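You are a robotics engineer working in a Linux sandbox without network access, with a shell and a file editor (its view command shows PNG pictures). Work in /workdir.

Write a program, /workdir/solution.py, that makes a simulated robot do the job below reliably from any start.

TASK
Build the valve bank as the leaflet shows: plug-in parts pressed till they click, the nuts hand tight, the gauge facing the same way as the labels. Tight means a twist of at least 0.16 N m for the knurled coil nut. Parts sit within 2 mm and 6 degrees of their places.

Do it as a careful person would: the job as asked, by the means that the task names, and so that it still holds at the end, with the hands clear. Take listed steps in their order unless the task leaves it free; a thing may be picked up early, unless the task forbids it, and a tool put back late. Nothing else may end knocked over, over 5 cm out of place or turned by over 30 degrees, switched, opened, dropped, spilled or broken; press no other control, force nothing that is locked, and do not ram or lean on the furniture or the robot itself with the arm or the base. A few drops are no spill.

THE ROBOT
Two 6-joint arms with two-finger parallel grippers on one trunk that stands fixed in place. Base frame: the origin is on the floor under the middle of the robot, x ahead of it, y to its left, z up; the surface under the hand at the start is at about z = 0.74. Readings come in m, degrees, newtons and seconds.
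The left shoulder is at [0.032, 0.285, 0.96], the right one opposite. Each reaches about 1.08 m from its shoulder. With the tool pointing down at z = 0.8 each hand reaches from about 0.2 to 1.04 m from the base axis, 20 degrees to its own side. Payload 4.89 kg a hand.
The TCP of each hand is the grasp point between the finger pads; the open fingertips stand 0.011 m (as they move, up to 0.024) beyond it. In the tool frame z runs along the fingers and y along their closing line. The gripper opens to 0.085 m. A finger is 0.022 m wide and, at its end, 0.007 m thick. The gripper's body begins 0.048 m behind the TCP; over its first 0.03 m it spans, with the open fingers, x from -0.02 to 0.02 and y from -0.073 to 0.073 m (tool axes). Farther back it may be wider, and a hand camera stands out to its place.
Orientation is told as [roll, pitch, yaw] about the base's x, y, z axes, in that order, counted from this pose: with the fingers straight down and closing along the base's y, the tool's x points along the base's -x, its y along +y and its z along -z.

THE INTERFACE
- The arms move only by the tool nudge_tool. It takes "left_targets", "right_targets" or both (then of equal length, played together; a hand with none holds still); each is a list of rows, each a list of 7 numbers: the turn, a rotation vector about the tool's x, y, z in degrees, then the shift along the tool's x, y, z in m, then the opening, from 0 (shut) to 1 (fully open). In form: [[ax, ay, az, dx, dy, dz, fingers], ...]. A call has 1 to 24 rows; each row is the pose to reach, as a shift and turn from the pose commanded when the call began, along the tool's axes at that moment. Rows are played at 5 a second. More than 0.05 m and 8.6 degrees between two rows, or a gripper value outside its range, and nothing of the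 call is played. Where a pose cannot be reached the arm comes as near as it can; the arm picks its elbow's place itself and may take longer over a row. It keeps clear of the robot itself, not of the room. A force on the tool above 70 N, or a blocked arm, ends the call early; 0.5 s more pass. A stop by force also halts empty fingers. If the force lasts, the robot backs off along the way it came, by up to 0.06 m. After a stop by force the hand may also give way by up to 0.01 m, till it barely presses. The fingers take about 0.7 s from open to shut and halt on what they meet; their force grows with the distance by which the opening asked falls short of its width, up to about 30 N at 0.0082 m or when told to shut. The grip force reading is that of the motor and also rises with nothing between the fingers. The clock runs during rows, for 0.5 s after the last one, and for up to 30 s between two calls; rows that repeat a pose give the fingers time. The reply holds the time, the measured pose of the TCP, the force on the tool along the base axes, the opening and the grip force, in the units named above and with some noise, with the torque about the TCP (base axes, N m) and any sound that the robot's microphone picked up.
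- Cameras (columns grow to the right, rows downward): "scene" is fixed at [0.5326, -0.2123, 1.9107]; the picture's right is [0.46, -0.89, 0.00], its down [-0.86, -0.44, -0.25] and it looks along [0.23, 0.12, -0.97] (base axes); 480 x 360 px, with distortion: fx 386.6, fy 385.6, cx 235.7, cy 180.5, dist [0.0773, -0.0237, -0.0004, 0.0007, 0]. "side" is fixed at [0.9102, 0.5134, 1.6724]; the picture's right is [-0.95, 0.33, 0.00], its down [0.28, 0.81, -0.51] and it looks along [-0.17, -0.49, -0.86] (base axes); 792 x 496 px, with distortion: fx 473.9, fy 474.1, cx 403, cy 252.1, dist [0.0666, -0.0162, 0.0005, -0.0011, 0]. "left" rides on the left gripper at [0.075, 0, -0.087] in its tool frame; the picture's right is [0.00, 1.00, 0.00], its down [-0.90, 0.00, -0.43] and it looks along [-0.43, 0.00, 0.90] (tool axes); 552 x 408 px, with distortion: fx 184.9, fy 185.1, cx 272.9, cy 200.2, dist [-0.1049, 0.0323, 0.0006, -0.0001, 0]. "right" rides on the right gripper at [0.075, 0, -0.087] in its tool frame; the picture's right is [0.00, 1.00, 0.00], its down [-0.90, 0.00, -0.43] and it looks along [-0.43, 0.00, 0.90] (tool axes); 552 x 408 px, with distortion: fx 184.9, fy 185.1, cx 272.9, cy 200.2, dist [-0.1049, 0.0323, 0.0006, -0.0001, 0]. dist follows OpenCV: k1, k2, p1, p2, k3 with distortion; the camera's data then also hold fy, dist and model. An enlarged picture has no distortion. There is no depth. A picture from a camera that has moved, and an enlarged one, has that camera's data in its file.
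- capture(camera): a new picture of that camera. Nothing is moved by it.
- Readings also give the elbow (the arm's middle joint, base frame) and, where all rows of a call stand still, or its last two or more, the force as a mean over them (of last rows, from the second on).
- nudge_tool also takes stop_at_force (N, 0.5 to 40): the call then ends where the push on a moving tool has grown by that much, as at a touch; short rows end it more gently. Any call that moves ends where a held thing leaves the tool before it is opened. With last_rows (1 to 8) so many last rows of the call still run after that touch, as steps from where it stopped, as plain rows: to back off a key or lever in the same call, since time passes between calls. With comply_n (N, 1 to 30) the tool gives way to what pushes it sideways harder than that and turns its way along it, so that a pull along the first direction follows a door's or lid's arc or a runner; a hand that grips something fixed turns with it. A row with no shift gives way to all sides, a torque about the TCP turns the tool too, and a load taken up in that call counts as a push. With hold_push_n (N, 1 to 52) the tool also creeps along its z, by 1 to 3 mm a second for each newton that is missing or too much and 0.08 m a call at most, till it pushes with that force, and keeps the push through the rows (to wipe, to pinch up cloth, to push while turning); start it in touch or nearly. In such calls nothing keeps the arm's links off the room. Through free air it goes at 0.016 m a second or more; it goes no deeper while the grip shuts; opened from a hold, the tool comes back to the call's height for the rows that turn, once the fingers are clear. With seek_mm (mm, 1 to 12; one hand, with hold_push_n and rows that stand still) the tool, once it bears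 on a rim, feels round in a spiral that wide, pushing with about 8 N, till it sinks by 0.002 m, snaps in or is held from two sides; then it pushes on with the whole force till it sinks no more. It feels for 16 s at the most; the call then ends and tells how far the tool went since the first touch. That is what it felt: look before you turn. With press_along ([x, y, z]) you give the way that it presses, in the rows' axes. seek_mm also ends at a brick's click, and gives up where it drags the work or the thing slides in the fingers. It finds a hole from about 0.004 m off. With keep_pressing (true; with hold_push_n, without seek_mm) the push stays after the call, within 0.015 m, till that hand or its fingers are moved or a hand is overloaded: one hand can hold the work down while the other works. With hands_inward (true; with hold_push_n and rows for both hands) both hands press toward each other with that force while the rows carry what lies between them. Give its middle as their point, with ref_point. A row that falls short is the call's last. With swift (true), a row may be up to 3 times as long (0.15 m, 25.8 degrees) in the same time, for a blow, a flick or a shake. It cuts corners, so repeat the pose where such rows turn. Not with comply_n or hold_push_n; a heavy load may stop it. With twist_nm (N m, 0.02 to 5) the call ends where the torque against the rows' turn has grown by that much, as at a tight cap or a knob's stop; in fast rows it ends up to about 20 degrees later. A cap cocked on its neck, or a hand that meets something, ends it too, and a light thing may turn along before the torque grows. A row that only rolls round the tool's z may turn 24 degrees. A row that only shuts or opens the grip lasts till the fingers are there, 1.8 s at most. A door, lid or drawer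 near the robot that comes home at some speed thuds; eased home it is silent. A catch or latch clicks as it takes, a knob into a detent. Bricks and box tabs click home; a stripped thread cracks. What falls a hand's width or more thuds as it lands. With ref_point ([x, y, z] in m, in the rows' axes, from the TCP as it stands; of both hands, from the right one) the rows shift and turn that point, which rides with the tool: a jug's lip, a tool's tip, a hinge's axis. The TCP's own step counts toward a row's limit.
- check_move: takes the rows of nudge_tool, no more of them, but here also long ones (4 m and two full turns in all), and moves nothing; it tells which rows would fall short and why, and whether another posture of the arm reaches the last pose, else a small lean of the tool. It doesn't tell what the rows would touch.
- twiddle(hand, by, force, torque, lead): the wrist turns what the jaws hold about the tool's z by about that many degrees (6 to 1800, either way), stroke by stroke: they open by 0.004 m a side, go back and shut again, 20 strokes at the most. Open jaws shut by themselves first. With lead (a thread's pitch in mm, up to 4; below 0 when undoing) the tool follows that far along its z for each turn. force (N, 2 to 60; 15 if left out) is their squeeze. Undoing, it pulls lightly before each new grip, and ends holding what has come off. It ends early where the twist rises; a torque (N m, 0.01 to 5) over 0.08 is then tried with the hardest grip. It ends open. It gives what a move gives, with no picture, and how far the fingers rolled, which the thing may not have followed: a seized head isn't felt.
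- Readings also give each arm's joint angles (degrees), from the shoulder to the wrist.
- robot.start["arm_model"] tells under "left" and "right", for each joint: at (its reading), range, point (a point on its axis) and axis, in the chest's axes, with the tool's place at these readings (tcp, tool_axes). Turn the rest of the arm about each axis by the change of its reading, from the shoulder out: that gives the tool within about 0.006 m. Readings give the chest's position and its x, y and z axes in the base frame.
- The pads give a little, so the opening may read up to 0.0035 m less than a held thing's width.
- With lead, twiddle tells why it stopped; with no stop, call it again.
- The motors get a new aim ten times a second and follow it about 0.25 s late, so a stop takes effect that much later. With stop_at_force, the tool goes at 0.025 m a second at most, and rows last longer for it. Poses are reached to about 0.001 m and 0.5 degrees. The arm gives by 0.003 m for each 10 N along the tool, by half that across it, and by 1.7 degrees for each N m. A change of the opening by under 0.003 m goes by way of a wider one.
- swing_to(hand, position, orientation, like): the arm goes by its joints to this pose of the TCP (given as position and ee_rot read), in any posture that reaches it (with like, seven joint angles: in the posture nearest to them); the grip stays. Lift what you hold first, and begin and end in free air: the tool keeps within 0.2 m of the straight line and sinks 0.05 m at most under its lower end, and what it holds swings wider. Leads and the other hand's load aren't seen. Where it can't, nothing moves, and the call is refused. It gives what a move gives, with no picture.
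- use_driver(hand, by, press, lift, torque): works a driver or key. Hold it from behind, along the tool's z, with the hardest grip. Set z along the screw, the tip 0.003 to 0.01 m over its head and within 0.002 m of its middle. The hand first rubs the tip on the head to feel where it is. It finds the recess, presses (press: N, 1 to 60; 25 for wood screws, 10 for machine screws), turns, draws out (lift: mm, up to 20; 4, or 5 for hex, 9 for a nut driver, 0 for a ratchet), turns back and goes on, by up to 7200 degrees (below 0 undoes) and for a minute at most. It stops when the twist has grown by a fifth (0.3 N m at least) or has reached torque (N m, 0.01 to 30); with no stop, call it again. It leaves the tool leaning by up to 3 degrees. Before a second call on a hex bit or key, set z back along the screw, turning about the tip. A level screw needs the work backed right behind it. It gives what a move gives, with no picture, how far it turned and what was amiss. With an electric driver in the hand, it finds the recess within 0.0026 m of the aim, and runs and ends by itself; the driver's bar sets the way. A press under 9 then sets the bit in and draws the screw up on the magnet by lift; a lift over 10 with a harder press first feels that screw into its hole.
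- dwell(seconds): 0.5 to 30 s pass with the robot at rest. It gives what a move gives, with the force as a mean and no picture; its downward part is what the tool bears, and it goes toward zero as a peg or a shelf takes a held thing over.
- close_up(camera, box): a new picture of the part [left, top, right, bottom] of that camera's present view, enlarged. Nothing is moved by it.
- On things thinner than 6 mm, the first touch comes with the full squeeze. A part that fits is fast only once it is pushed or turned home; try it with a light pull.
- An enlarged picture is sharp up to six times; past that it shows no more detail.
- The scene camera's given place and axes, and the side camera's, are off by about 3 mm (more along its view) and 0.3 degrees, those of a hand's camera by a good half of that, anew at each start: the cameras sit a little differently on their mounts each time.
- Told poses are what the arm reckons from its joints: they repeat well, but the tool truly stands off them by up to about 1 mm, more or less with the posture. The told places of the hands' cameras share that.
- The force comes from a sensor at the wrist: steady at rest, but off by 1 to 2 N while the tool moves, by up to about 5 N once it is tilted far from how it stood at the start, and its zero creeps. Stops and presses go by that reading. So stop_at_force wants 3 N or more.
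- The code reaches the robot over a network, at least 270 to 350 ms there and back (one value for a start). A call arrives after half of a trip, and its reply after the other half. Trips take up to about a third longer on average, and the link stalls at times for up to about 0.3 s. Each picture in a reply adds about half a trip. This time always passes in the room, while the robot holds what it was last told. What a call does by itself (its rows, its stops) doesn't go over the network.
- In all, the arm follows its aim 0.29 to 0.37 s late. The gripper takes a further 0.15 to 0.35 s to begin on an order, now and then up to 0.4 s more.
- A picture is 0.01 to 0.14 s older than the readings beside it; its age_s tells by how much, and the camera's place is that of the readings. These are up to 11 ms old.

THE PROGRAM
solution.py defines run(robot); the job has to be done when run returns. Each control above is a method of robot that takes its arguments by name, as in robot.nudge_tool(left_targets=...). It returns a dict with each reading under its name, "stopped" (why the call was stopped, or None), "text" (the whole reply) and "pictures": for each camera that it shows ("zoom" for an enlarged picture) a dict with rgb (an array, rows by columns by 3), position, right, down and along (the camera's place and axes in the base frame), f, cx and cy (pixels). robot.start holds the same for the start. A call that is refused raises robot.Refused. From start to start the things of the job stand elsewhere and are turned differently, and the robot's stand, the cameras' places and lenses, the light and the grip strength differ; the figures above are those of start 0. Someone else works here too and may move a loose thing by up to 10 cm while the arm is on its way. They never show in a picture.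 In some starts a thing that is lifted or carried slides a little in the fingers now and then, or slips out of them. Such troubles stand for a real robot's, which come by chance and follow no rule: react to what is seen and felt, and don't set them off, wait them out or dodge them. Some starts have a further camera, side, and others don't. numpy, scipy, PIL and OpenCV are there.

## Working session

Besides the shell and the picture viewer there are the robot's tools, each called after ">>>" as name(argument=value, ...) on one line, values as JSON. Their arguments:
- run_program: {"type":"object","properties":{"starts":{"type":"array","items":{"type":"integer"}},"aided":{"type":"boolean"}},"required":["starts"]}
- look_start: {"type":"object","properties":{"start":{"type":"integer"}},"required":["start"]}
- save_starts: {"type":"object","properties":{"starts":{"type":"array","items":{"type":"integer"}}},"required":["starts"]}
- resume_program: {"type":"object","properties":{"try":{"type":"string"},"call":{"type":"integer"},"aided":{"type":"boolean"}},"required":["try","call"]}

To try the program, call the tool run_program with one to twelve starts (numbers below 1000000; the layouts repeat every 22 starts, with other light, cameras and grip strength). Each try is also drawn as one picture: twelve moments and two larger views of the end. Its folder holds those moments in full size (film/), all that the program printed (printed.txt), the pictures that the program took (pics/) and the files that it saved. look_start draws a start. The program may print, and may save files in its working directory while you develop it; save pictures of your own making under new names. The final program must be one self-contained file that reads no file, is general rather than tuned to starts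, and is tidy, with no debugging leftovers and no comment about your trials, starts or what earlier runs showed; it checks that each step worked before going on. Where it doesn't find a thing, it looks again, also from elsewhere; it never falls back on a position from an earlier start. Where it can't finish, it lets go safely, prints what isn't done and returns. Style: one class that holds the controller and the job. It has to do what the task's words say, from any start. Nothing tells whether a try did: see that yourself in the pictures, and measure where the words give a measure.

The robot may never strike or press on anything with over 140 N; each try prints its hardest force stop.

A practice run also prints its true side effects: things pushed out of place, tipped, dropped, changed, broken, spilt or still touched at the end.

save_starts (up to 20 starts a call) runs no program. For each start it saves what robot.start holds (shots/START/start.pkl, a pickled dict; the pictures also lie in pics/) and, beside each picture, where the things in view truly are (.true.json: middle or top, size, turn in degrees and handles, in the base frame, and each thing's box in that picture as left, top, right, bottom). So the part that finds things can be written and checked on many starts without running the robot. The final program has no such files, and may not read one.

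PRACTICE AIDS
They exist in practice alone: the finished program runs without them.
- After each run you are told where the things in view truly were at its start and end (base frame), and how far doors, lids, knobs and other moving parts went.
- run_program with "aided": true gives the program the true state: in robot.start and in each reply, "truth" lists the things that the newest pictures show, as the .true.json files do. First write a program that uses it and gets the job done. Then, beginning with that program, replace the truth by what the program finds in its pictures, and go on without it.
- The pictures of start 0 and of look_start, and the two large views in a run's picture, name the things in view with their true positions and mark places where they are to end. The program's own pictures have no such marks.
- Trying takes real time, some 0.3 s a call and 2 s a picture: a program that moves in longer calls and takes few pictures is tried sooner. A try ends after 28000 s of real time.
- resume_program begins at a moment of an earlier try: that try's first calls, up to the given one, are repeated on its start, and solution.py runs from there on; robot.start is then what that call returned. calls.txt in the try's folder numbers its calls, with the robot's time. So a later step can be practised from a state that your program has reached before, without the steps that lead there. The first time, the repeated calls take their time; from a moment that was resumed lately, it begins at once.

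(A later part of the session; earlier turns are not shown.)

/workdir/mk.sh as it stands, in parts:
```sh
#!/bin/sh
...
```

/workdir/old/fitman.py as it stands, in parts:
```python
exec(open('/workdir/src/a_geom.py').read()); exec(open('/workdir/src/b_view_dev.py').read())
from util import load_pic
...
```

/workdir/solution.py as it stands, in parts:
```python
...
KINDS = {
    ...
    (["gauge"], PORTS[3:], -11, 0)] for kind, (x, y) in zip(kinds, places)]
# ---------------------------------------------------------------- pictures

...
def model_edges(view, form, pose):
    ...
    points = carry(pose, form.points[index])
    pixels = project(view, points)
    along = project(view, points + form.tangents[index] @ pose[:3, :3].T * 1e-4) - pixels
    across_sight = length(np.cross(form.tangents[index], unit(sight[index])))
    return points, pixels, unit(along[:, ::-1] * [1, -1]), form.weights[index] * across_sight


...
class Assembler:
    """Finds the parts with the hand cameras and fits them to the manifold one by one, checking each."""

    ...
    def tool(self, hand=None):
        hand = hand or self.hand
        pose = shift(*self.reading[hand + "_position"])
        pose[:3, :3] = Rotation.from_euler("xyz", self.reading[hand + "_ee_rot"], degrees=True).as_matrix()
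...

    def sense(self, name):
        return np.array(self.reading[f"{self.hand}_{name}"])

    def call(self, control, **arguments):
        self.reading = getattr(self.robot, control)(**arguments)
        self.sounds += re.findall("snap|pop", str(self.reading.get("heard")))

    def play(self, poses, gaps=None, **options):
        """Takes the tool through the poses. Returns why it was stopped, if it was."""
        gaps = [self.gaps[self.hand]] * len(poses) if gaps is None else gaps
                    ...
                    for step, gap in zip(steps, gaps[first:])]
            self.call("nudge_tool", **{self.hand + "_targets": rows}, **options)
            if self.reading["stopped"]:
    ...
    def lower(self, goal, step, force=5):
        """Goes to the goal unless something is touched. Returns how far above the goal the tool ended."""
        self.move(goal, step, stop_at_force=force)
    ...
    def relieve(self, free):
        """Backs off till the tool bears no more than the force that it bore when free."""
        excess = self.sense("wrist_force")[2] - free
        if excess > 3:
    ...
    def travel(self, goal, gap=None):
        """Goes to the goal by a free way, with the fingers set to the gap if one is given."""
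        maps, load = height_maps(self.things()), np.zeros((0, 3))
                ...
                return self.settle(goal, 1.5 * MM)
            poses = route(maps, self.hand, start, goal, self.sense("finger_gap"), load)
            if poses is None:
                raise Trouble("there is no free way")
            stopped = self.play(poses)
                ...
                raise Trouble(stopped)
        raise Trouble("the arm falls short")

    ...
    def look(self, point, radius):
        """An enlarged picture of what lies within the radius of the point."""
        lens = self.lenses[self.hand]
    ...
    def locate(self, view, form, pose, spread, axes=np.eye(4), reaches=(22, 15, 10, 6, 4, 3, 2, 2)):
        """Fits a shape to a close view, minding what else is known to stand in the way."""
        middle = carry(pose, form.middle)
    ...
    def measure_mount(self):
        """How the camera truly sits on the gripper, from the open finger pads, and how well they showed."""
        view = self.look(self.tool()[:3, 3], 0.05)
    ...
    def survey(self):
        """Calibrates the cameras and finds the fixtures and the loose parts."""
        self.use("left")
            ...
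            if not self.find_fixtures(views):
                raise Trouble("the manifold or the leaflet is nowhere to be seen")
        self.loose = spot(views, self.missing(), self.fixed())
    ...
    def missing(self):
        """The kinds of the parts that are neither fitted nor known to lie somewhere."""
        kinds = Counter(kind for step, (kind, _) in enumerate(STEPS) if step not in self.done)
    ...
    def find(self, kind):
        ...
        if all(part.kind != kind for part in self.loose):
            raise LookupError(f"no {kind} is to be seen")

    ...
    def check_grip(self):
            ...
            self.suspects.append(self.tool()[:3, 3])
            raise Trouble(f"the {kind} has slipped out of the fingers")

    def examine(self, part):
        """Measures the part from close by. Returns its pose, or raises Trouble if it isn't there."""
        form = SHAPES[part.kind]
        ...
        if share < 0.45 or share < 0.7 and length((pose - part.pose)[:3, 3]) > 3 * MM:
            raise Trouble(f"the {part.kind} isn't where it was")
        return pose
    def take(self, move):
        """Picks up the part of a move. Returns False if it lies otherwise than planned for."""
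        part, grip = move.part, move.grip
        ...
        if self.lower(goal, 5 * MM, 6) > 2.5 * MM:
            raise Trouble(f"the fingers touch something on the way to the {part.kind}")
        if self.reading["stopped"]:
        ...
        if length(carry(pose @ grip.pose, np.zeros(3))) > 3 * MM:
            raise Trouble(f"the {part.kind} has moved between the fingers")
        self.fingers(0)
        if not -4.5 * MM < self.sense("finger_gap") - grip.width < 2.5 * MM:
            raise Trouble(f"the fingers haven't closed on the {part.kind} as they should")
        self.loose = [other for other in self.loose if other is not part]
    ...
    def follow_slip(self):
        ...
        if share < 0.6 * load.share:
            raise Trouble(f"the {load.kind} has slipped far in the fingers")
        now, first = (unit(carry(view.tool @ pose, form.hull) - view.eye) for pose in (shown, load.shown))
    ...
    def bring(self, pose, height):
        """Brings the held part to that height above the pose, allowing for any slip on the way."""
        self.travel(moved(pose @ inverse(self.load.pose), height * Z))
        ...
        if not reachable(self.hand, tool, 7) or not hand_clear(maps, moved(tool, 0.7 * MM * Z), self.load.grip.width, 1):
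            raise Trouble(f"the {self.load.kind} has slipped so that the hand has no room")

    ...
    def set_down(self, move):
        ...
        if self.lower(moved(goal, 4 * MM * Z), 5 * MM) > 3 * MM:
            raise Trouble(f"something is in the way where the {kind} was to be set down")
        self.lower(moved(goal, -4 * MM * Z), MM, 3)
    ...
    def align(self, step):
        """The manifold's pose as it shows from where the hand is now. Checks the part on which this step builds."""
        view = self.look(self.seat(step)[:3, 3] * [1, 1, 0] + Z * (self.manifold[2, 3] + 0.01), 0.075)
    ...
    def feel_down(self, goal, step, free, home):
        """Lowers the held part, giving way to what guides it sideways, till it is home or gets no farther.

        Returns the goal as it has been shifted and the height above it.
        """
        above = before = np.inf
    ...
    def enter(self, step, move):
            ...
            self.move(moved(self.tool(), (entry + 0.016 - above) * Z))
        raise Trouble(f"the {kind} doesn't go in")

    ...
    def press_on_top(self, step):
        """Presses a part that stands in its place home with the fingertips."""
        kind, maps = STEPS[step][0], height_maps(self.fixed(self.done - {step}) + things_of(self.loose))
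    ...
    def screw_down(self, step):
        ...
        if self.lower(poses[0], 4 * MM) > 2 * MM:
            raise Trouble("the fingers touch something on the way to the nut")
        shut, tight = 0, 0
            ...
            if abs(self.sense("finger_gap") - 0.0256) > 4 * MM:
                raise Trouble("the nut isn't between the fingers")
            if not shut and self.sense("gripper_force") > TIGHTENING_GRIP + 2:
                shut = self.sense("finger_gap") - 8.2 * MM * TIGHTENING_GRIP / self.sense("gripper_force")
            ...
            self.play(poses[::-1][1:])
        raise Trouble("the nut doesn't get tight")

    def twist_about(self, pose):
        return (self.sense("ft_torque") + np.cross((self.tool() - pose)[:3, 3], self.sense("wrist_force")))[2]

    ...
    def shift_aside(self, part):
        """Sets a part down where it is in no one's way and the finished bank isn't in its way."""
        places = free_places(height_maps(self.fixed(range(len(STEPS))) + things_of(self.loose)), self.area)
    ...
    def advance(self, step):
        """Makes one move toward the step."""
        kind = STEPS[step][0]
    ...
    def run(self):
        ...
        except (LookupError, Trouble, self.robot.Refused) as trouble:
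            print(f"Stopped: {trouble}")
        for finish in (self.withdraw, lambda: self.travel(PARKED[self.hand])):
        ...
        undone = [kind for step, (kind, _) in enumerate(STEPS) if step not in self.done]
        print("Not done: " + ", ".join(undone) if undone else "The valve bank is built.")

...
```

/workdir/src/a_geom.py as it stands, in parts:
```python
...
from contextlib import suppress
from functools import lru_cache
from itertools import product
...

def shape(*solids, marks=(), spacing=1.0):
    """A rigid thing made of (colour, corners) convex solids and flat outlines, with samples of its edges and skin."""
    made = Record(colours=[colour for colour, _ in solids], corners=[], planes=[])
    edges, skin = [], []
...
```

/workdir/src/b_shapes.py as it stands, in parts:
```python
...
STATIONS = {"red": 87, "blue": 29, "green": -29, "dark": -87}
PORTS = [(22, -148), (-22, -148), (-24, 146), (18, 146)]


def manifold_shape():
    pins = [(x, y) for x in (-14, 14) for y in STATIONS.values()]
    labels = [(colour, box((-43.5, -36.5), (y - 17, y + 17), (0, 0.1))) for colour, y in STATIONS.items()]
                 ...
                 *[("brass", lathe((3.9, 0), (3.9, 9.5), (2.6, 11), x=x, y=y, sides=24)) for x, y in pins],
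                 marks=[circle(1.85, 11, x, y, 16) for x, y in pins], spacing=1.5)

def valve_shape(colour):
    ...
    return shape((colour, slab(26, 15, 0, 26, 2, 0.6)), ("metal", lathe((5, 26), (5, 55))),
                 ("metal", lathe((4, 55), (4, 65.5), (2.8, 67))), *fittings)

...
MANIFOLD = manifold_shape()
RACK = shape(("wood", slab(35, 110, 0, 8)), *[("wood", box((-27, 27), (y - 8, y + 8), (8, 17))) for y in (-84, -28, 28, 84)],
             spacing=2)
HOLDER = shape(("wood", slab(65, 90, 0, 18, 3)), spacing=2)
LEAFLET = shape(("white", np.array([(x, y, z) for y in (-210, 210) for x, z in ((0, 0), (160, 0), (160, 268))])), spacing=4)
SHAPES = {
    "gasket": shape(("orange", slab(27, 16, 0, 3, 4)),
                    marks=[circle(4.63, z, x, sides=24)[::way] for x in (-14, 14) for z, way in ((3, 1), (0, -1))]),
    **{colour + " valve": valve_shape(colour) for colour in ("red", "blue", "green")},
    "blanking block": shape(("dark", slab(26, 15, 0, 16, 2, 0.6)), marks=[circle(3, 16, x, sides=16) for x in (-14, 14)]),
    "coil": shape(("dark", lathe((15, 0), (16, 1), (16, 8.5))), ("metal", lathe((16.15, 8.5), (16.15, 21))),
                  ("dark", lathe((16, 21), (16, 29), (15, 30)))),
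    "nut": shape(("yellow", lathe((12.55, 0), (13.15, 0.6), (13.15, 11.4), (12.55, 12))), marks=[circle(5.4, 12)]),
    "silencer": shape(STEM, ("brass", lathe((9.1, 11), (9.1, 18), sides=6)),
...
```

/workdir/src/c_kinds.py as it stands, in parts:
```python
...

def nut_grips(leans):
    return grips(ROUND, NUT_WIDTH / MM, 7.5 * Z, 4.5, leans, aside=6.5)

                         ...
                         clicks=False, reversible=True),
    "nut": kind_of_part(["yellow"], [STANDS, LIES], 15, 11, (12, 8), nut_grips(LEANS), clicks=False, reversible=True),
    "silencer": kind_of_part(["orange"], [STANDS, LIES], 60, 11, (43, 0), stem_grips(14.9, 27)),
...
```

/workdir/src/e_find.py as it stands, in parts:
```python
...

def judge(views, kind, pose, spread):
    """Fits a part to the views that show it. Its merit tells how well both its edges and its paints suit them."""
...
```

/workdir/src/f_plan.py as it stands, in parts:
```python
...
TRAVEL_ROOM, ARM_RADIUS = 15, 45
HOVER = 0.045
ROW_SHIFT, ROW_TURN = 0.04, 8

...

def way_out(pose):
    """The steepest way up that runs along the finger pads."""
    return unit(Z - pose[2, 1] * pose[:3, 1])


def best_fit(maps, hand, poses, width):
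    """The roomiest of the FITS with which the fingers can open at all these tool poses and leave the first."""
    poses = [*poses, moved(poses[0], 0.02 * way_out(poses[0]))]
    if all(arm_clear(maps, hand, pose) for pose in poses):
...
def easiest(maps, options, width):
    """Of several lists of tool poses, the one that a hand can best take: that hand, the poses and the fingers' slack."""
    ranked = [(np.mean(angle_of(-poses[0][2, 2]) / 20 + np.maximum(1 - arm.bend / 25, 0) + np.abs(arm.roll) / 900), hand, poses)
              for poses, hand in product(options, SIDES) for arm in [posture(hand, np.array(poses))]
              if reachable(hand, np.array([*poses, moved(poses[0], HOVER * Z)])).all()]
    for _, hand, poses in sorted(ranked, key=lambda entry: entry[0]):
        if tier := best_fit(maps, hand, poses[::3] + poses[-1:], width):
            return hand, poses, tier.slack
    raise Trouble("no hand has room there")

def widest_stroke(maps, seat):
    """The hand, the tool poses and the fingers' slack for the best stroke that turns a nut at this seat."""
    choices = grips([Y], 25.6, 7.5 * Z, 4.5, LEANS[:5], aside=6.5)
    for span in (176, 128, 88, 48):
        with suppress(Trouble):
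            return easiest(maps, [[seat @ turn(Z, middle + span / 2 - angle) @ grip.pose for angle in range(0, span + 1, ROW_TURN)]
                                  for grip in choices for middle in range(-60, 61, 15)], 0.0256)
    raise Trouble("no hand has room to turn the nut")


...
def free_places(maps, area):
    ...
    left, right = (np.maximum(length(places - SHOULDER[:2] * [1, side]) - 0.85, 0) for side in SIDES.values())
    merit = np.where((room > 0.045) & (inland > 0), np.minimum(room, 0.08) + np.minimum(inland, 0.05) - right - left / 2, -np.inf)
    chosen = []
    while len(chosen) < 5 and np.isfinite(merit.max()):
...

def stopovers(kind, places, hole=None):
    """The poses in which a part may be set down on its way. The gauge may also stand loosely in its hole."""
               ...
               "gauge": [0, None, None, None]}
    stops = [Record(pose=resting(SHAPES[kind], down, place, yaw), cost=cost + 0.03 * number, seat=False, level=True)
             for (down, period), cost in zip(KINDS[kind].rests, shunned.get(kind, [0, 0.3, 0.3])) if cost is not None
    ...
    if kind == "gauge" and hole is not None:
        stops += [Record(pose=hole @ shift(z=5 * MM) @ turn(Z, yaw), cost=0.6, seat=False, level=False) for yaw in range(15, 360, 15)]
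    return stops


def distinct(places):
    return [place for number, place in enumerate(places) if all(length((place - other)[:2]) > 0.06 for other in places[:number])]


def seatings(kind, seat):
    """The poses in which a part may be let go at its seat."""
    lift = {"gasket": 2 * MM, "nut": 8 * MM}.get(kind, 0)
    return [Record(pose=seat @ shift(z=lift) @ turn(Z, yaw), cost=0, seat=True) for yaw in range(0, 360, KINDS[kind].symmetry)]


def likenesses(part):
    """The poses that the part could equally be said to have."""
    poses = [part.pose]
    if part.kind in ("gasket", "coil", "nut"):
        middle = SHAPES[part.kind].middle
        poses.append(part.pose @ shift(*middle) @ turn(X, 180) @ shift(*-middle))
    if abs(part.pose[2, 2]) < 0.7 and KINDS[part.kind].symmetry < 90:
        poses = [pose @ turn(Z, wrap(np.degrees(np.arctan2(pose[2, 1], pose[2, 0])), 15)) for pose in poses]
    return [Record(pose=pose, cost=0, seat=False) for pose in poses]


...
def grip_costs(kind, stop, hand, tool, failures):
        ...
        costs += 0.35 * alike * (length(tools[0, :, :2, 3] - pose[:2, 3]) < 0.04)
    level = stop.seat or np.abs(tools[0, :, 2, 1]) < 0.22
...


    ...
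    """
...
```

```bash
cd /workdir && python3 - <<'E'
def sub(p,a,b):
    s=open(p).read(); assert s.count(a)==1,(p,a,s.count(a)); open(p,'w').write(s.replace(a,b))
A='src/a_geom.py'
sub(A,'''def shape(*solids, marks=(), spacing=1.0):
    """A rigid thing made of (colour, corners) convex solids and flat outlines, with samples of its edges and skin."""
    made = Record(colours=[colour for colour, _ in solids], corners=[], planes=[])''','''def shape(*solids, marks=(), bores=(), spacing=1.0):
    """A rigid thing made of (colour, corners) convex solids, with samples of its edges and skin.

    marks are flat outlines that show on it, bores the places of its holes along z.
    """
    made = Record(colours=[colour for colour, _ in solids], bores=np.reshape(bores, (-1, 2)) * MM, corners=[], planes=[])''')
B='src/b_shapes.py'
sub(B,'PORTS = [(22, -148), (-22, -148), (-24, 146), (18, 146)]','PORTS = [(22, -148), (-22, -148), (-24, 146), (18, 146)]\nPINS = [(-14, 0), (14, 0)]')
sub(B,'''    pins = [(x, y) for x in (-14, 14) for y in STATIONS.values()]''','''    pins = [(x, y) for x, _ in PINS for y in STATIONS.values()]''')
sub(B,'for x, y in pins], spacing=1.5)','for x, y in pins], bores=PORTS, spacing=1.5)')
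sub(B,'(2.8, 67))), *fittings)','(2.8, 67))), *fittings, bores=PINS)')
sub(B,'''RACK = shape(("wood", slab(35, 110, 0, 8)), *[("wood", box((-27, 27), (y - 8, y + 8), (8, 17))) for y in (-84, -28, 28, 84)],
             spacing=2)''','''RACK = shape(("wood", slab(35, 110, 0, 8)),
             *[("wood", box((-27, 27), (y - 8, y + 8), (8, 17))) for y in (-84, -28, 28, 84)], spacing=2)''')
sub(B,'''LEAFLET = shape(("white", np.array([(x, y, z) for y in (-210, 210) for x, z in ((0, 0), (160, 0), (160, 268))])), spacing=4)''','''LEAFLET = shape(("white", np.array([(x, y, z) for y in (-210, 210) for x, z in ((0, 0), (160, 0), (160, 268))])),
                spacing=4)''')
sub(B,'''slab(27, 16, 0, 3, 4)),
                    marks=[circle(4.63, z, x, sides=24)[::way] for x in (-14, 14) for''','''slab(27, 16, 0, 3, 4)), bores=PINS,
                    marks=[circle(4.63, z, x, sides=24)[::way] for x, _ in PINS for''')
sub(B,'''slab(26, 15, 0, 16, 2, 0.6)), marks=[circle(3, 16, x, sides=16) for x in (-14, 14)]),''','''slab(26, 15, 0, 16, 2, 0.6)), bores=PINS,
                            marks=[circle(3, 16, x, sides=16) for x, _ in PINS]),''')
sub(B,'''(16, 29), (15, 30)))),''','''(16, 29), (15, 30))), bores=[(0, 0)]),''')
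sub(B,'''(12.55, 12))), marks=[circle(5.4, 12)]),''','''(12.55, 12))), bores=[(0, 0)],
                 marks=[circle(5.4, 12), circle(5.4, 0)[::-1]]),''')
E='src/e_find.py'
s=open(E).read()
i=s.index('def judge(')
s=s[:i]+'''def loose_part(kind, pose, tumbled=False, merit=1.0):
    """A part that isn't fitted yet. A tumbled one doesn't rest squarely on the bench or on a fixture."""
    return Record(kind=kind, pose=pose, tumbled=tumbled, merit=merit, examined=False, accessible=False)


def things_of(parts):
    return [(SHAPES[part.kind], part.pose) for part in parts]


def among(views, things, form, pose):
    """The views, knowing which of the (shape, pose) things may stand in front of this shape."""
    distances = [length(carry(place, other.middle) - carry(pose, form.middle)) for other, place in things]
    near = [(other, place) for (other, place), distance in zip(things, distances)
            if 0.012 * (other is form) < distance < form.radius + other.radius + 0.08]
    return [Record(**{**vars(view), "blockers": view.blockers + near}) for view in views]


def judge(views, things, kind, pose, tumbled):
    """Fits a part to the views that show it. Its merit tells how well both its edges and its paints suit them."""
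    form = SHAPES[kind]
    views = among(showing(views, form, pose), things, form, pose)
    spread, reaches = ((3, 3, 3, 10, 10, 10), (12, 10, 8, 6, 4, 3, 2)) if tumbled else ((3, 3, 0, 0, 0, 8), (8, 6, 4, 3, 2))
    pose, share = fit(views, form, pose, spread, reaches=reaches)
    suits = np.mean([match(view, view.loose, form, pose, (1, 1))[1] for view in views] or [0])
    return loose_part(kind, pose, tumbled, share ** 1.5 * max(suits, 0) ** 0.5 * (0.85 if tumbled else 1))


def resting_guesses(view, kind, supports):
    """The resting poses of this kind of part that suit the view's patches of paint best."""
    form = SHAPES[kind]
    for middle, spread in [patch for name in KINDS[kind].paints for patch in patches(view, view.loose, name)]:
        for place, (down, period) in product(standing_places(view, middle, supports), KINDS[kind].rests):
            leeway = [min(spread, 40) + form.radius * view.focal[0] / length(place - view.eye)] * 2
            pose, suits = best_of(match(view, view.loose, form, resting(form, down, place, yaw), leeway)
                                  for yaw in range(0, period, 15))
            if suits > 0.3:
                yield pose


def sightings(views, paint):
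    """The few points above the bench at which several views show most of a paint that nothing accounts for."""
    points = np.mgrid[0.5:1.2:0.006, -0.9:0.6:0.006, TABLE:TABLE + 0.125:0.006].reshape(3, -1).T.reshape(-1, 250, 3)
    total, most = np.zeros((2, *points.shape[:2]))
    for view in views:
        blur = 7 * MM * view.focal[0] / (view.eye[2] - TABLE)
        shown = cv2.GaussianBlur(np.float32(view.loose == PAINT[paint]), (0, 0), blur)
        votes = cv2.remap(shown, np.float32(np.clip(project(view, points), -9, 9999)), None, cv2.INTER_NEAREST)
        total, most = total + votes, np.maximum(most, votes)
    agreed = total - most
    for _ in range(3):
        if agreed.max() > 0.1:
            point = points.reshape(-1, 3)[agreed.argmax()]
            agreed[length(points - point) < 0.035] = 0
            yield point


def attitudes(kind):
    """Turns, some 20 degrees apart, that cover all the ways in which this kind of part can look different."""
    heights = np.linspace(1, -1, 110)
    ups = [np.sqrt(1 - height ** 2) * toward(137.5 * number) + height * Z for number, height in enumerate(heights)
           if height > -0.1 or not KINDS[kind].reversible]
    return [frame(X + 0.01 * Y, up) @ turn(Z, spin) for up in ups
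            for spin in (range(0, KINDS[kind].symmetry, 20) if KINDS[kind].symmetry > 60 else [0])]


def tumbled_guesses(views, kind):
    """The poses of this kind of part, turned in any way, that suit the paints in several views best."""
    form, paints_seen = SHAPES[kind], KINDS[kind].paints[-1]
    painted = form.skin[np.array(form.colours)[form.solid] == paints_seen].mean(0)
    for point in sightings(views, paints_seen):
        near = [view for view in views if in_picture(view, project(view, point), 20)]
        near = sorted(near, key=lambda view: length(view.eye - point))[:5]
        found = []
        for attitude in attitudes(kind):
            pose = shift(*point) @ attitude @ shift(*-painted)
            middle, suits = carry(pose, form.middle), 0
            weight, pull = 0.02 * np.eye(3), np.zeros(3)
            for view in near:
                slid, merit = match(view, view.loose, form, pose, [0.014 * view.focal[0] / length(point - view.eye)] * 2)
                sight = unit(middle - view.eye)
                across = (np.eye(3) - np.outer(sight, sight)) * max(merit, 0) ** 2
                weight, pull, suits = weight + across, pull + across @ (slid - pose)[:3, 3], suits + merit
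            found.append((moved(pose, np.linalg.solve(weight, pull)), suits))
        yield from (pose for pose, _ in sorted(found, key=lambda entry: -entry[1])[:10])


def overlap(a, b):
    """How deep two (shape, pose) things reach into each other outside their holes."""
    distance = length(carry(a[1], a[0].middle) - carry(b[1], b[0].middle))
    if not 8 * MM < distance < a[0].radius + b[0].radius:
        return np.inf if distance <= 8 * MM else 0

    def solid(form, points):
        return (length(points[:, None, :2] - form.bores) > 7 * MM).all(1)

    depths = [0]
    for (form, pose), (other, place) in ((a, b), (b, a)):
        points = carry(inverse(pose) @ place, other.skin[solid(other, other.skin)])
        depths.append(depth_in(form, points[solid(form, points)]).max(initial=0))
    return max(depths)


def spot(views, wanted, fixed, hints=()):
    """Finds loose parts, at most those in the list of wanted kinds, around and on the fixed (shape, pose) things.

    hints are parts as they were last known.
    """
    supports = [thing for thing in fixed if any(thing[0] is form for form in (MANIFOLD, RACK, HOLDER))]
    parts, wanted = [], list(wanted)
    for least in (0.55, 0.28):
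        things = fixed + things_of(parts)
        for view in views:
            view.loose = unexplained(view, things)
        guesses = [(part.kind, part.pose, part.tumbled) for part in hints if part.kind in wanted]
        for kind in sorted(set(wanted)):
            guesses += [(kind, pose, False) for view in views for pose in resting_guesses(view, kind, supports)]
            guesses += [(kind, pose, True) for pose in (tumbled_guesses(views, kind) if least < 0.5 else ())]
        found = [judge(views, things, *guess) for guess in guesses]
        for part in sorted(found, key=lambda part: -part.merit - 0.1 * part.pose[2, 2] * (not part.tumbled)):
            depth = (2.5 if part.tumbled else 1.4) * MM
            sunk = TABLE - carry(part.pose, SHAPES[part.kind].hull)[:, 2].min()
            if part.merit > least and part.kind in wanted and sunk < depth and all(
                    overlap(*things_of([part]), other) < depth for other in fixed + things_of(parts)):
                parts.append(part)
                wanted.remove(part.kind)
    return parts
'''
open(E,'w').write(s)
E
cat dev.py | head -30; cat util.py | head -30
```

```text
def draw(view,form,pose,im=None,s=2,col=(0,255,255)):
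    if im is None: im=cv2.resize(view.rgb[:,:,::-1],None,fx=s,fy=s,interpolation=cv2.INTER_CUBIC)
    _,px,_,_=model_edges(view,form,pose)
    for u in px: cv2.circle(im,(int(round(((u[0]+.5)*s-.5)*16)),int(round(((u[1]+.5)*s-.5)*16))),10,col,-1,cv2.LINE_AA,4)
    return im
np.set_printoptions(precision=2,suppress=True,linewidth=170)
import pickle, json, glob, numpy as np, cv2
def load_start(i): return pickle.load(open(f'/workdir/shots/{i}/start.pkl','rb'))
def truth(i):
    T={}
    for f in glob.glob(f'/workdir/shots/{i}/pics/*.true.json'):
        for t in json.load(open(f))['things']:
            T[(t['name'],tuple(t['centre']))]=t
    return list(T.values())
def load_pic(path):
    path=path.replace('.png','').replace('.json','')
    d=json.load(open(path+'.json'))
    d['rgb']=cv2.imread(path+'.png')[:,:,::-1].copy()
    for k in('position','right','down','along'): d[k]=np.array(d[k])
    return d
def project(pic,P):
    q=(P-pic['position'])@np.array([pic['right'],pic['down'],pic['along']]).T
    x,y=q[...,0]/q[...,2],q[...,1]/q[...,2]
    if 'dist' in pic:
        k1,k2,p1,p2,k3=pic['dist']; r=x*x+y*y; s=1+r*(k1+r*(k2+r*k3))
        x,y=x*s+2*p1*x*y+p2*(r+2*x*x), y*s+p1*(r+2*y*y)+2*p2*x*y
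    return np.stack([pic['f']*x+pic['cx'],pic.get('fy',pic['f'])*y+pic['cy']],-1)
def ortho(pic,x0,x1,y0,y1,z,res):
    xs=np.arange(x1,x0,-res); ys=np.arange(y1,y0,-res)
    X,Y=np.meshgrid(xs,ys,indexing='ij')
    uv=project(pic,np.stack([X,Y,np.full_like(X,z)],-1)).astype(np.float32)
    return cv2.remap(pic['rgb'],uv[...,0],uv[...,1],cv2.INTER_CUBIC)
```

```bash
cd /workdir && python3 - <<'E'
def sub(p,a,b):
    s=open(p).read(); assert s.count(a)==1,(p,a,s.count(a)); open(p,'w').write(s.replace(a,b))
E='src/e_find.py'
sub(E,'''.reshape(3, -1).T.reshape(-1, 250, 3)
    total, most = np.zeros((2, *points.shape[:2]))''','''.reshape(3, -1).T
    total, most = np.zeros((2, len(points)))''')
sub(E,'''        votes = cv2.remap(shown, np.float32(np.clip(project(view, points), -9, 9999)), None, cv2.INTER_NEAREST)
''','''        pixels = project(view, points)
        columns, rows = np.clip(pixels, 0, view.size - 1).astype(int).T
        votes = shown[rows, columns] * in_picture(view, pixels)
''')
sub(E,'point = points.reshape(-1, 3)[agreed.argmax()]','point = points[agreed.argmax()]')
P='src/f_plan.py'
sub(P,'''def way_out(pose):
    """The steepest way up that runs along the finger pads."""
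    return unit(Z - pose[2, 1] * pose[:3, 1])
''','''def gate(pose):
    """The tool's pose once it has left this one by the steepest way up that runs along the finger pads."""
    return moved(pose, GATE * unit(Z - pose[2, 1] * pose[:3, 1]))


def hover(pose):
    return moved(gate(pose), (HOVER - GATE) * Z)
''')
sub(P,'HOVER = 0.045\n','GATE, HOVER = 0.02, 0.045\n')
sub(P,'poses = [*poses, moved(poses[0], 0.02 * way_out(poses[0]))]','poses = [*poses, gate(poses[0])]')
sub(P,'''    ranked = [(np.mean(angle_of(-poses[0][2, 2]) / 20 + np.maximum(1 - arm.bend / 25, 0) + np.abs(arm.roll) / 900), hand, poses)
              for poses, hand in product(options, SIDES) for arm in [posture(hand, np.array(poses))]
              if reachable(hand, np.array([*poses, moved(poses[0], HOVER * Z)])).all()]
    for _, hand, poses in sorted(ranked, key=lambda entry: entry[0]):
        if tier := best_fit(maps, hand, poses[::3] + poses[-1:], width):
            return hand, poses, tier.slack
''','''    def strain(option):
        arm = posture(option[0], np.array(option[1]))
        return angle_of(-option[1][0][2, 2]) / 20 + np.mean(np.maximum(1 - arm.bend / 25, 0) + np.abs(arm.roll) / 900)

    for hand, poses in sorted(product(SIDES, options), key=strain):
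        if reachable(hand, np.array([*poses, hover(poses[0])])).all():
            if tier := best_fit(maps, hand, poses[::3] + poses[-1:], width):
                return hand, poses, tier.slack
''')
sub(P,'''    choices = grips([Y], 25.6, 7.5 * Z, 4.5, LEANS[:5], aside=6.5)
    for span in (176, 128, 88, 48):
        with suppress(Trouble):
            return easiest(maps, [[seat @ turn(Z, middle + span / 2 - angle) @ grip.pose for angle in range(0, span + 1, ROW_TURN)]
                                  for grip in choices for middle in range(-60, 61, 15)], 0.0256)
''','''    for span in (176, 128, 88, 48):
        strokes = [[seat @ turn(Z, middle + span / 2 - angle) @ grip.pose for angle in range(0, span + 1, ROW_TURN)]
                   for grip in nut_grips([Y], LEANS[:5]) for middle in range(-60, 61, 15)]
        with suppress(Trouble):
            return easiest(maps, strokes, NUT_WIDTH)
''')
sub(P,'''    merit = np.where((room > 0.045) & (inland > 0), np.minimum(room, 0.08) + np.minimum(inland, 0.05) - right - left / 2, -np.inf)
''','''    merit = np.minimum(room, 0.08) + np.minimum(inland, 0.05) - right - left / 2
    merit[(room < 0.045) | (inland == 0)] = -np.inf
''')
sub(P,'''    stops = [Record(pose=resting(SHAPES[kind], down, place, yaw), cost=cost + 0.03 * number, seat=False, level=True)''','''    stops = [stop_at(resting(SHAPES[kind], down, place, yaw), cost + 0.03 * number)''')
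sub(P,'''        stops += [Record(pose=hole @ shift(z=5 * MM) @ turn(Z, yaw), cost=0.6, seat=False, level=False) for yaw in range(15, 360, 15)]
''','''        stops += [stop_at(hole @ shift(z=5 * MM) @ turn(Z, yaw), 0.6, tumbled=True) for yaw in range(15, 360, 15)]
''')
sub(P,'''def stopovers(kind, places, hole=None):''','''def stop_at(pose, cost=0, seat=False, tumbled=False):
    """A pose in which a part is taken or let go."""
    return Record(pose=pose, cost=cost, seat=seat, tumbled=tumbled)


def stopovers(kind, places, hole=None):''')
sub(P,'''def distinct(places):
    return [place for number, place in enumerate(places) if all(length((place - other)[:2]) > 0.06 for other in places[:number])]


''','')
sub(P,'''    return [Record(pose=seat @ shift(z=lift) @ turn(Z, yaw), cost=0, seat=True) for yaw in range(0, 360, KINDS[kind].symmetry)]''','''    return [stop_at(seat @ shift(z=lift) @ turn(Z, yaw), seat=True) for yaw in range(0, 360, KINDS[kind].symmetry)]''')
sub(P,'''def likenesses(part):
    """The poses that the part could equally be said to have."""
    poses = [part.pose]
    if part.kind in ("gasket", "coil", "nut"):
        middle = SHAPES[part.kind].middle
        poses.append(part.pose @ shift(*middle) @ turn(X, 180) @ shift(*-middle))
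    if abs(part.pose[2, 2]) < 0.7 and KINDS[part.kind].symmetry < 90:
        poses = [pose @ turn(Z, wrap(np.degrees(np.arctan2(pose[2, 1], pose[2, 0])), 15)) for pose in poses]
    return [Record(pose=pose, cost=0, seat=False) for pose in poses]
''','''def flipped(kind, pose):
    return pose @ shift(*SHAPES[kind].middle) @ turn(X, 180) @ shift(*-SHAPES[kind].middle)


def likenesses(part):
    """The poses that the part could equally be said to have. A round one gets a grip that closes on a level."""
    poses = [part.pose, flipped(part.kind, part.pose)] if KINDS[part.kind].reversible else [part.pose]
    if abs(part.pose[2, 2]) < 0.99 and KINDS[part.kind].symmetry < 90:
        poses = [pose @ turn(Z, wrap(np.degrees(np.arctan2(pose[2, 1], pose[2, 0])), 15)) for pose in poses]
    return poses


def stands_at(part, seat):
    """The pose that a loose part has when pressed home, if it stands where it begins to go onto this seat."""
    kind = KINDS[part.kind]
    for pose in likenesses(part):
        local = inverse(seat) @ pose
        yaw = wrap(heading(local[:3, 0]), kind.symmetry)
        if (length(local[:2, 3]) < 3 * MM and abs(local[2, 3]) < kind.entry + 2.5 * MM and local[2, 2] > 0.96
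                and (kind.symmetry < 90 or abs(yaw) < 4)):
            return seat @ turn(Z, yaw * (kind.symmetry < 90))
    return None
''')
sub(P,'''    level = stop.seat or np.abs(tools[0, :, 2, 1]) < 0.22
    return np.where(reachable(hand, both).all(0) & (tilt < 58) & level, costs, np.inf)
''','''    slope = np.abs(tools[0, :, 2, 1]) * (not stop.seat)
    costs += (slope > 0.22) * (0.3 + 2 * slope)
    return np.where(reachable(hand, both).all(0) & (tilt < 58) & (slope < 0.66), costs, np.inf)
''')
sub(P,'''    starts, choices, form = likenesses(part), KINDS[part.kind].grips, SHAPES[part.kind]
''','''    starts, choices, form = [stop_at(pose) for pose in likenesses(part)], KINDS[part.kind].grips, SHAPES[part.kind]
''')
sub(P,'''        ends = [shift(z=HOVER) @ stops[stop].pose @ grip.pose for stop in (source, target)]
''','''        ends = hover(stops[source].pose @ grip.pose), moved(stops[target].pose @ grip.pose, HOVER * Z)
''')
K='src/c_kinds.py'
sub(K,'''def nut_grips(leans):
    return grips(ROUND, NUT''','''def nut_grips(closings, leans):
    return grips(closings, NUT''')
sub(K,'''(12, 8), nut_grips(LEANS), clicks=False, reversible=True),''','''(12, 8), nut_grips(ROUND, LEANS),
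                        clicks=False, reversible=True),''')
E
cat > src/g_job.py <<'E'


# ---------------------------------------------------------------- the controller and the job

PARKED = {hand: moved(DOWN, (0.45, 0.58 * side, 1.05)) for hand, side in SIDES.items()}
SURVEY = [(0.72, 0.08), (0.97, 0.08), (0.97, 0.34), (0.72, 0.34), (0.72, -0.44), (0.72, -0.18), (0.97, -0.18),
          (0.97, -0.44), (0.97, -0.66), (0.72, -0.66)]
SECOND_SURVEY = [(x, y) for row, y in enumerate((0.42, 0.2, -0.04, -0.3, -0.54, -0.74))
                 for x in (0.62, 0.84, 1.08)[::(-1) ** row]]
SLANTS = [(0, 0), (28, 0), (0, 25), (-28, 0), (0, -30)]
TIGHT, LEAD = 0.16, 1.5 * MM


class Assembler:
    """Finds the parts with the hand cameras and fits them to the manifold one by one, checking each."""

    def __init__(self, robot):
        self.robot, self.reading, self.hand = robot, robot.start, "right"
        self.gaps, self.free_force = dict.fromkeys(SIDES, FULL_GAP), np.zeros(3)
        self.lenses = {hand: robot.start["pictures"][hand] for hand in SIDES}
        self.offsets = {hand: (camera_pose(self.lenses[hand]) @ inverse(CAMERA) - self.tool(hand))[:3, 3]
                        for hand in SIDES}
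        self.mounts, self.bench = dict.fromkeys(SIDES, CAMERA), {}
        self.manifold, self.fixtures, self.area = None, [], None
        self.loose, self.load, self.fitted = [], None, 0
        self.clicks_due, self.pressed_again, self.suspects, self.failures = 0, False, [], []

    # -------- moving

    def tool(self, hand=None):
        hand = hand or self.hand
        pose = shift(*self.reading[hand + "_position"])
        pose[:3, :3] = Rotation.from_euler("xyz", self.reading[hand + "_ee_rot"], degrees=True).as_matrix()
        return pose @ DOWN

    def sense(self, name):
        return np.array(self.reading[f"{self.hand}_{name}"])

    def borne(self):
        """The force on the tool beyond what it felt when it last stood in free air."""
        return self.sense("wrist_force") - self.free_force

    def call(self, control, **arguments):
        self.reading = getattr(self.robot, control)(**arguments)
        for sound in re.findall("snap|pop", str(self.reading.get("heard"))):
            self.clicks_due = max(self.clicks_due + (1 if sound == "pop" else -1), 0)

    def play(self, poses, gaps=None, **options):
        """Takes the tool through the poses. Returns why it was stopped, if it was."""
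        gaps = [self.gaps[self.hand]] * len(poses) if gaps is None else gaps
        self.gaps[self.hand] = gaps[-1]
        origins = [self.tool(), *poses]
        for first in range(0, len(poses), 24):
            steps = [inverse(origins[first]) @ pose for pose in poses[first:first + 24]]
            rows = [np.r_[rotation_between(np.eye(4), step), step[:3, 3], np.clip(gap / FULL_GAP, 0, 1)].tolist()
                    for step, gap in zip(steps, gaps[first:])]
            self.call("nudge_tool", **{self.hand + "_targets": rows}, **options)
            if self.reading["stopped"]:
                break
        return self.reading["stopped"]

    def move(self, goal):
        self.play(straight(self.tool(), goal))

    def settle(self, goal, within=0.6 * MM):
        for _ in range(3):
            if length((self.tool() - goal)[:3, 3]) > within or length(rotation_between(self.tool(), goal)) > 0.8:
                before = self.sense("wrist_force")
                self.move(goal)
                if length(self.sense("wrist_force") - before) > 9:
                    raise Trouble("the hand meets something")

    def lower(self, goal, step, force=5, via=None):
        """Goes to the goal unless something is touched. Returns how far above the goal the tool ended."""
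        corners = [self.tool(), goal] if via is None else [self.tool(), via, goal]
        self.play([pose for a, b in zip(corners, corners[1:]) for pose in straight(a, b, step)], stop_at_force=force)
        self.check_grip()
        return (self.tool() - goal)[2, 3]

    def relieve(self, force):
        """Backs off till the tool presses down with about that force at most."""
        if self.borne()[2] > force + 2:
            self.move(moved(self.tool(), Z * 0.35 * MM * (self.borne()[2] - force)))

    def fingers(self, gap):
        self.play([self.tool()], [gap])

    def rise(self):
        start = self.tool()
        self.play(straight(start, gate(start), 0.01) + straight(gate(start), hover(start)))

    def travel(self, goal, gap=None):
        """Goes to the goal by a free way, with the fingers set to the gap if one is given."""
        maps, load = height_maps(self.things()), np.zeros((0, 3))
        if self.load:
            load = carry(self.load.pose, SHAPES[self.load.kind].skin)
        elif gap is not None and abs(gap - self.gaps[self.hand]) > MM:
            self.fingers(gap)
        for _ in range(3):
            start = self.tool()
            if length((start - goal)[:3, 3]) < 0.012 and length(rotation_between(start, goal)) < 8:
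                self.settle(goal, 1.5 * MM)
                self.free_force = self.sense("wrist_force")
                return
            poses = route(maps, self.hand, start, goal, self.sense("finger_gap"), load)
            if poses is None:
                raise Trouble("there is no free way")
            stopped = self.play(poses)
            self.check_grip()
            if stopped:
                raise Trouble(stopped)
        raise Trouble("the arm falls short")

    def use(self, hand):
        if hand != self.hand:
            self.travel(PARKED[self.hand])
            self.hand = hand

    # -------- seeing

    def seat(self, step):
        return self.manifold @ STEPS[step][1]

    def fixed(self, count=None):
        """The (shape, pose) of the fixtures and of the parts of so many steps, by default those that are fitted."""
        steps = range(self.fitted if count is None else count)
        return self.fixtures + [(SHAPES[STEPS[step][0]], self.seat(step)) for step in steps]

    def things(self, but=None):
        return self.fixed() + things_of(part for part in self.loose if part is not but)

    def on_manifold(self, part):
        middle = carry(inverse(self.manifold) @ part.pose, SHAPES[part.kind].middle)
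        return (np.abs(middle[:2]) < MANIFOLD.hull.max(0)[:2]).all()

    def look(self, point, radius):
        """An enlarged picture of what lies within the radius of the point."""
        lens = self.lenses[self.hand]
        size = np.array(np.shape(lens["rgb"])[1::-1])
        local = carry(inverse(self.tool() @ CAMERA), point)
        pixel = cv2.projectPoints(local[None], np.zeros(3), np.zeros(3), np.diag([lens["f"], lens["f"], 1.0]),
                                  np.array(lens["dist"], float))[0].ravel() + (lens["cx"], lens["cy"])
        half = np.clip(radius * lens["f"] * length(local) / local[2] ** 2 / size[1], 1 / 12, 0.49) * size
        pixel = np.clip(pixel, half, size - half)
        picture = self.robot.close_up(camera=self.hand, box=[int(edge) for edge in (*(pixel - half), *(pixel + half))])
        picture = picture["pictures"]["zoom"]
        tool = moved(camera_pose(picture) @ inverse(CAMERA), -self.offsets[self.hand])
        view = make_view(picture, tool @ self.mounts[self.hand])
        view.hand, view.tool, view.blockers = self.hand, tool, [(gripper(round(self.sense("finger_gap") / MM)), tool)]
        return view

    def look_at(self, form, pose):
        return self.look(carry(pose, form.middle), 1.2 * form.radius + 0.012)

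    def locate(self, view, form, pose, spread, reaches=(22, 15, 10, 6, 4, 3, 2, 2)):
        """Fits a shape to a close view, minding what else is known to stand in the way."""
        held = [(SHAPES[self.load.kind], view.tool @ self.load.pose)] if self.load else []
        return fit(among([view], self.things() + held, form, pose), form, pose, spread, reaches=reaches)

    def measure_mount(self):
        """How the camera truly sits on the gripper, from the open finger pads, and how well they showed."""
        view = self.look(self.tool()[:3, 3], 0.05)
        view.pose, view.eye, view.blockers = CAMERA, CAMERA[:3, 3], []
        pads, share = fit([view], shape(*pad_solids(FULL_GAP), spacing=0.5), np.eye(4), (2, 2, 2, 0.15, 0.15, 0.15),
                          reaches=(14, 10, 6, 4, 3, 2, 2))
        return inverse(pads) @ CAMERA, share

    def overlook(self, place, distance=0.33, slant=(0, 0)):
        """A wide view of the bench around the place, from above or at a slant, or None where no camera gets there."""
        point = np.array([*place[:2], TABLE])
        self.use("left" if point[1] > (-0.1 if self.hand == "left" else 0.05) else "right")
        maps = height_maps(self.things())
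        for tilt in range(slant[1], 50, 5):
            pose = turn(X, slant[0]) @ turn(Y, -tilt) @ DOWN
            pose = moved(pose, point - distance * (pose @ turn(Y, -9))[:3, 2] - (pose @ CAMERA)[:3, 3])
            if reachable(self.hand, pose, 20) and route(maps, self.hand, self.tool(), pose, FULL_GAP):
                self.travel(pose, FULL_GAP)
                return self.look(point, distance / 2)
        return None

    def views_of(self, places, distance=0.33, slants=SLANTS[:1]):
        views = [view for place in places for slant in slants if (view := self.overlook(place, distance, slant))]
        for view in views:
            view.paint = paints(view, self.bench[view.hand])
        return views

    def survey(self):
        """Calibrates the cameras and finds the fixtures and the loose parts."""
        self.use("left")
        views, mounts = [], {hand: [] for hand in SIDES}
        for place in SURVEY:
            views.append(self.overlook(place))
            mounts[self.hand].append(self.measure_mount())
        for hand in SIDES:
            best = [mount for mount, _ in sorted(mounts[hand], key=lambda found: -found[1])[:3]]
            self.mounts[hand] = min(best, key=lambda mount: sum(length((mount - other)[:3, 3]) for other in best))
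            self.bench[hand] = bench_colour([view for view in views if view.hand == hand])
        for view in views:
            view.pose = view.tool @ self.mounts[view.hand]
            view.eye, view.paint = view.pose[:3, 3], paints(view, self.bench[view.hand])
        if not self.find_fixtures(views):
            views += self.views_of(SECOND_SURVEY)
            if not self.find_fixtures(views):
                raise LookupError("the manifold or the leaflet is nowhere to be seen")
        self.loose = spot(views, self.missing(), self.fixed())
        self.area = np.array([pose[:3, 3] for _, pose in self.things()])
        self.search_widely()

    def find_fixtures(self, views):
        self.manifold = find_fixture(views, MANIFOLD, TABLE + 0.028, TABLE + 0.028, range(-60, 61, 3))
        leaflet = None if self.manifold is None else find_leaflet(views, self.manifold)
        found = [(MANIFOLD, self.manifold), (LEAFLET, leaflet)] + [
            (form, find_fixture(views, form, TABLE, TABLE + level, range(-90, 90, 6)))
            for form, level in ((RACK, 0.012), (HOLDER, 0.018))]
        self.fixtures = [(form, pose) for form, pose in found if pose is not None]
        return leaflet is not None

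    def missing(self):
        """The kinds of the parts that are neither fitted nor known to lie somewhere."""
        kinds = Counter(kind for kind, _ in STEPS[self.fitted:])
        return list((kinds - Counter(part.kind for part in self.loose)).elements())

    def search(self, views):
        """Finds the loose parts in these views afresh."""
        for number, (form, pose) in enumerate(self.fixtures):
            if form is RACK or form is HOLDER:
                self.fixtures[number] = form, follow_fixture(views, form, pose)
        known = self.loose
        self.loose = [part for part in known if not showing(views, SHAPES[part.kind], part.pose)]
        self.loose += spot(views, self.missing(), self.things(), known)

    def search_widely(self):
        """Looks over the whole bench, and again from elsewhere, while a part is missing."""
        for places, distance in ((SURVEY, 0.33), (SECOND_SURVEY, 0.3)):
            if self.missing():
                self.search(self.views_of(places, distance))

    def take_stock(self):
        """Looks from all sides at the place where something went wrong, and at where the hand had been before."""
        *earlier, last = self.suspects or [self.tool()[:3, 3]]
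        earlier = [place for place in earlier[:1] if length((place - last)[:2]) > 0.08]
        self.search(self.views_of([last], 0.29, SLANTS) + self.views_of(earlier))
        self.search_widely()

    # -------- taking and setting down

    def check_grip(self):
        width = self.load.grip.width if self.load else 0
        if self.sense("finger_gap") < min(width - 6 * MM, 0.6 * width + 2 * MM):
            kind, self.load = self.load.kind, None
            self.suspects.append(self.tool()[:3, 3])
            raise Trouble(f"the {kind} has slipped out of the fingers")

    def examine(self, part):
        """Measures the part from close by. Returns its pose, or raises Trouble if it isn't there."""
        form, starts = SHAPES[part.kind], [part.pose]
        view = self.look_at(form, part.pose)
        if KINDS[part.kind].symmetry == 60 and part.pose[2, 2] > 0.9 and not part.examined:
            starts = [part.pose @ turn(Z, yaw) for yaw in range(-30, 30, 10)]
        spread = (3, 3, 2, 4, 4, 5) if part.tumbled else (4, 4, 1, 0, 0, 5)
        pose, share = best_of(self.locate(view, form, start, spread) for start in starts)
        part.examined = True
        if share < 0.45 or share < 0.7 and length((pose - part.pose)[:3, 3]) > 3 * MM:
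            raise Trouble(f"the {part.kind} isn't where it was")
        return pose

    def take(self, move):
        """Picks up the part of a move. Returns False if it lies otherwise than planned for."""
        part, grip = move.part, move.grip
        part.pose, self.suspects = move.source, [move.source[:3, 3]]
        self.use(move.hand)
        self.travel(hover(part.pose @ grip.pose), grip.width + 2 * move.taking)
        planned, part.pose = part.pose, self.examine(part)
        if length((part.pose - planned)[:3, 3]) > 3 * MM or length(rotation_between(planned, part.pose)) > 4:
            before, now = (carry(pose, SHAPES[part.kind].hull)[:, 2].min() for pose in (planned, part.pose))
            part.pose = moved(part.pose, Z * (before - now) * (abs(before - now) < 2.5 * MM))
            return False
        goal = moved(part.pose @ grip.pose, -Z * grip.sink)
        self.settle(hover(goal), 1.5 * MM)
        if self.lower(goal, 5 * MM, 6, gate(goal)) > 2.5 * MM + grip.sink:
            raise Trouble(f"the fingers touch something on the way to the {part.kind}")
        if self.reading["stopped"]:
            self.relieve(-1)
        else:
            self.settle(goal, 0.9 * MM)
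        part.pose = self.examine(part)
        if length((squared(inverse(self.tool()) @ part.pose, grip) @ grip.pose)[:3, 3]) > 3.5 * MM:
            raise Trouble(f"the {part.kind} has moved between the fingers")
        self.fingers(0)
        if not -4.5 * MM < self.sense("finger_gap") - grip.width < 2.5 * MM:
            raise Trouble(f"the fingers haven't closed on the {part.kind} as they should")
        pose = squared(inverse(self.tool()) @ part.pose, grip)
        self.loose = [other for other in self.loose if other is not part]
        self.load = Record(kind=part.kind, grip=grip, pose=pose, shown=pose, share=0.7, taken_at=self.tool(),
                           homes=[] if part.tumbled or self.on_manifold(part) else [part.pose])
        self.load.shown, self.load.share = self.follow_slip(0 if part.tumbled else 0.014)
        self.rise()
        self.check_grip()
        return True

    def follow_slip(self, least=0.004):
        """Compares how the part shows in the fingers with how it did, and allows for a slip of over so many radians.

        Returns its pose in the tool frame as it shows now, and how well it shows.
        """
        load, form = self.load, SHAPES[self.load.kind]
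        view = self.look_at(form, self.tool() @ load.pose)

        def seen(guess):
            pose, found = fit([view], form, view.tool @ guess, (1.5, 0.3, 1.5, 0.3, 3, 0.3), view.tool,
                              (16, 11, 8, 6, 4, 3, 2, 2))
            return inverse(view.tool) @ pose, found

        shown, share = seen(load.shown)
        if share < 0.8 * load.share:
            pivot = carry(load.pose, load.grip.centre[:3, 3])
            guesses = [moved(turned(load.shown, Y * angle, pivot), (x * MM, 0, z * MM))
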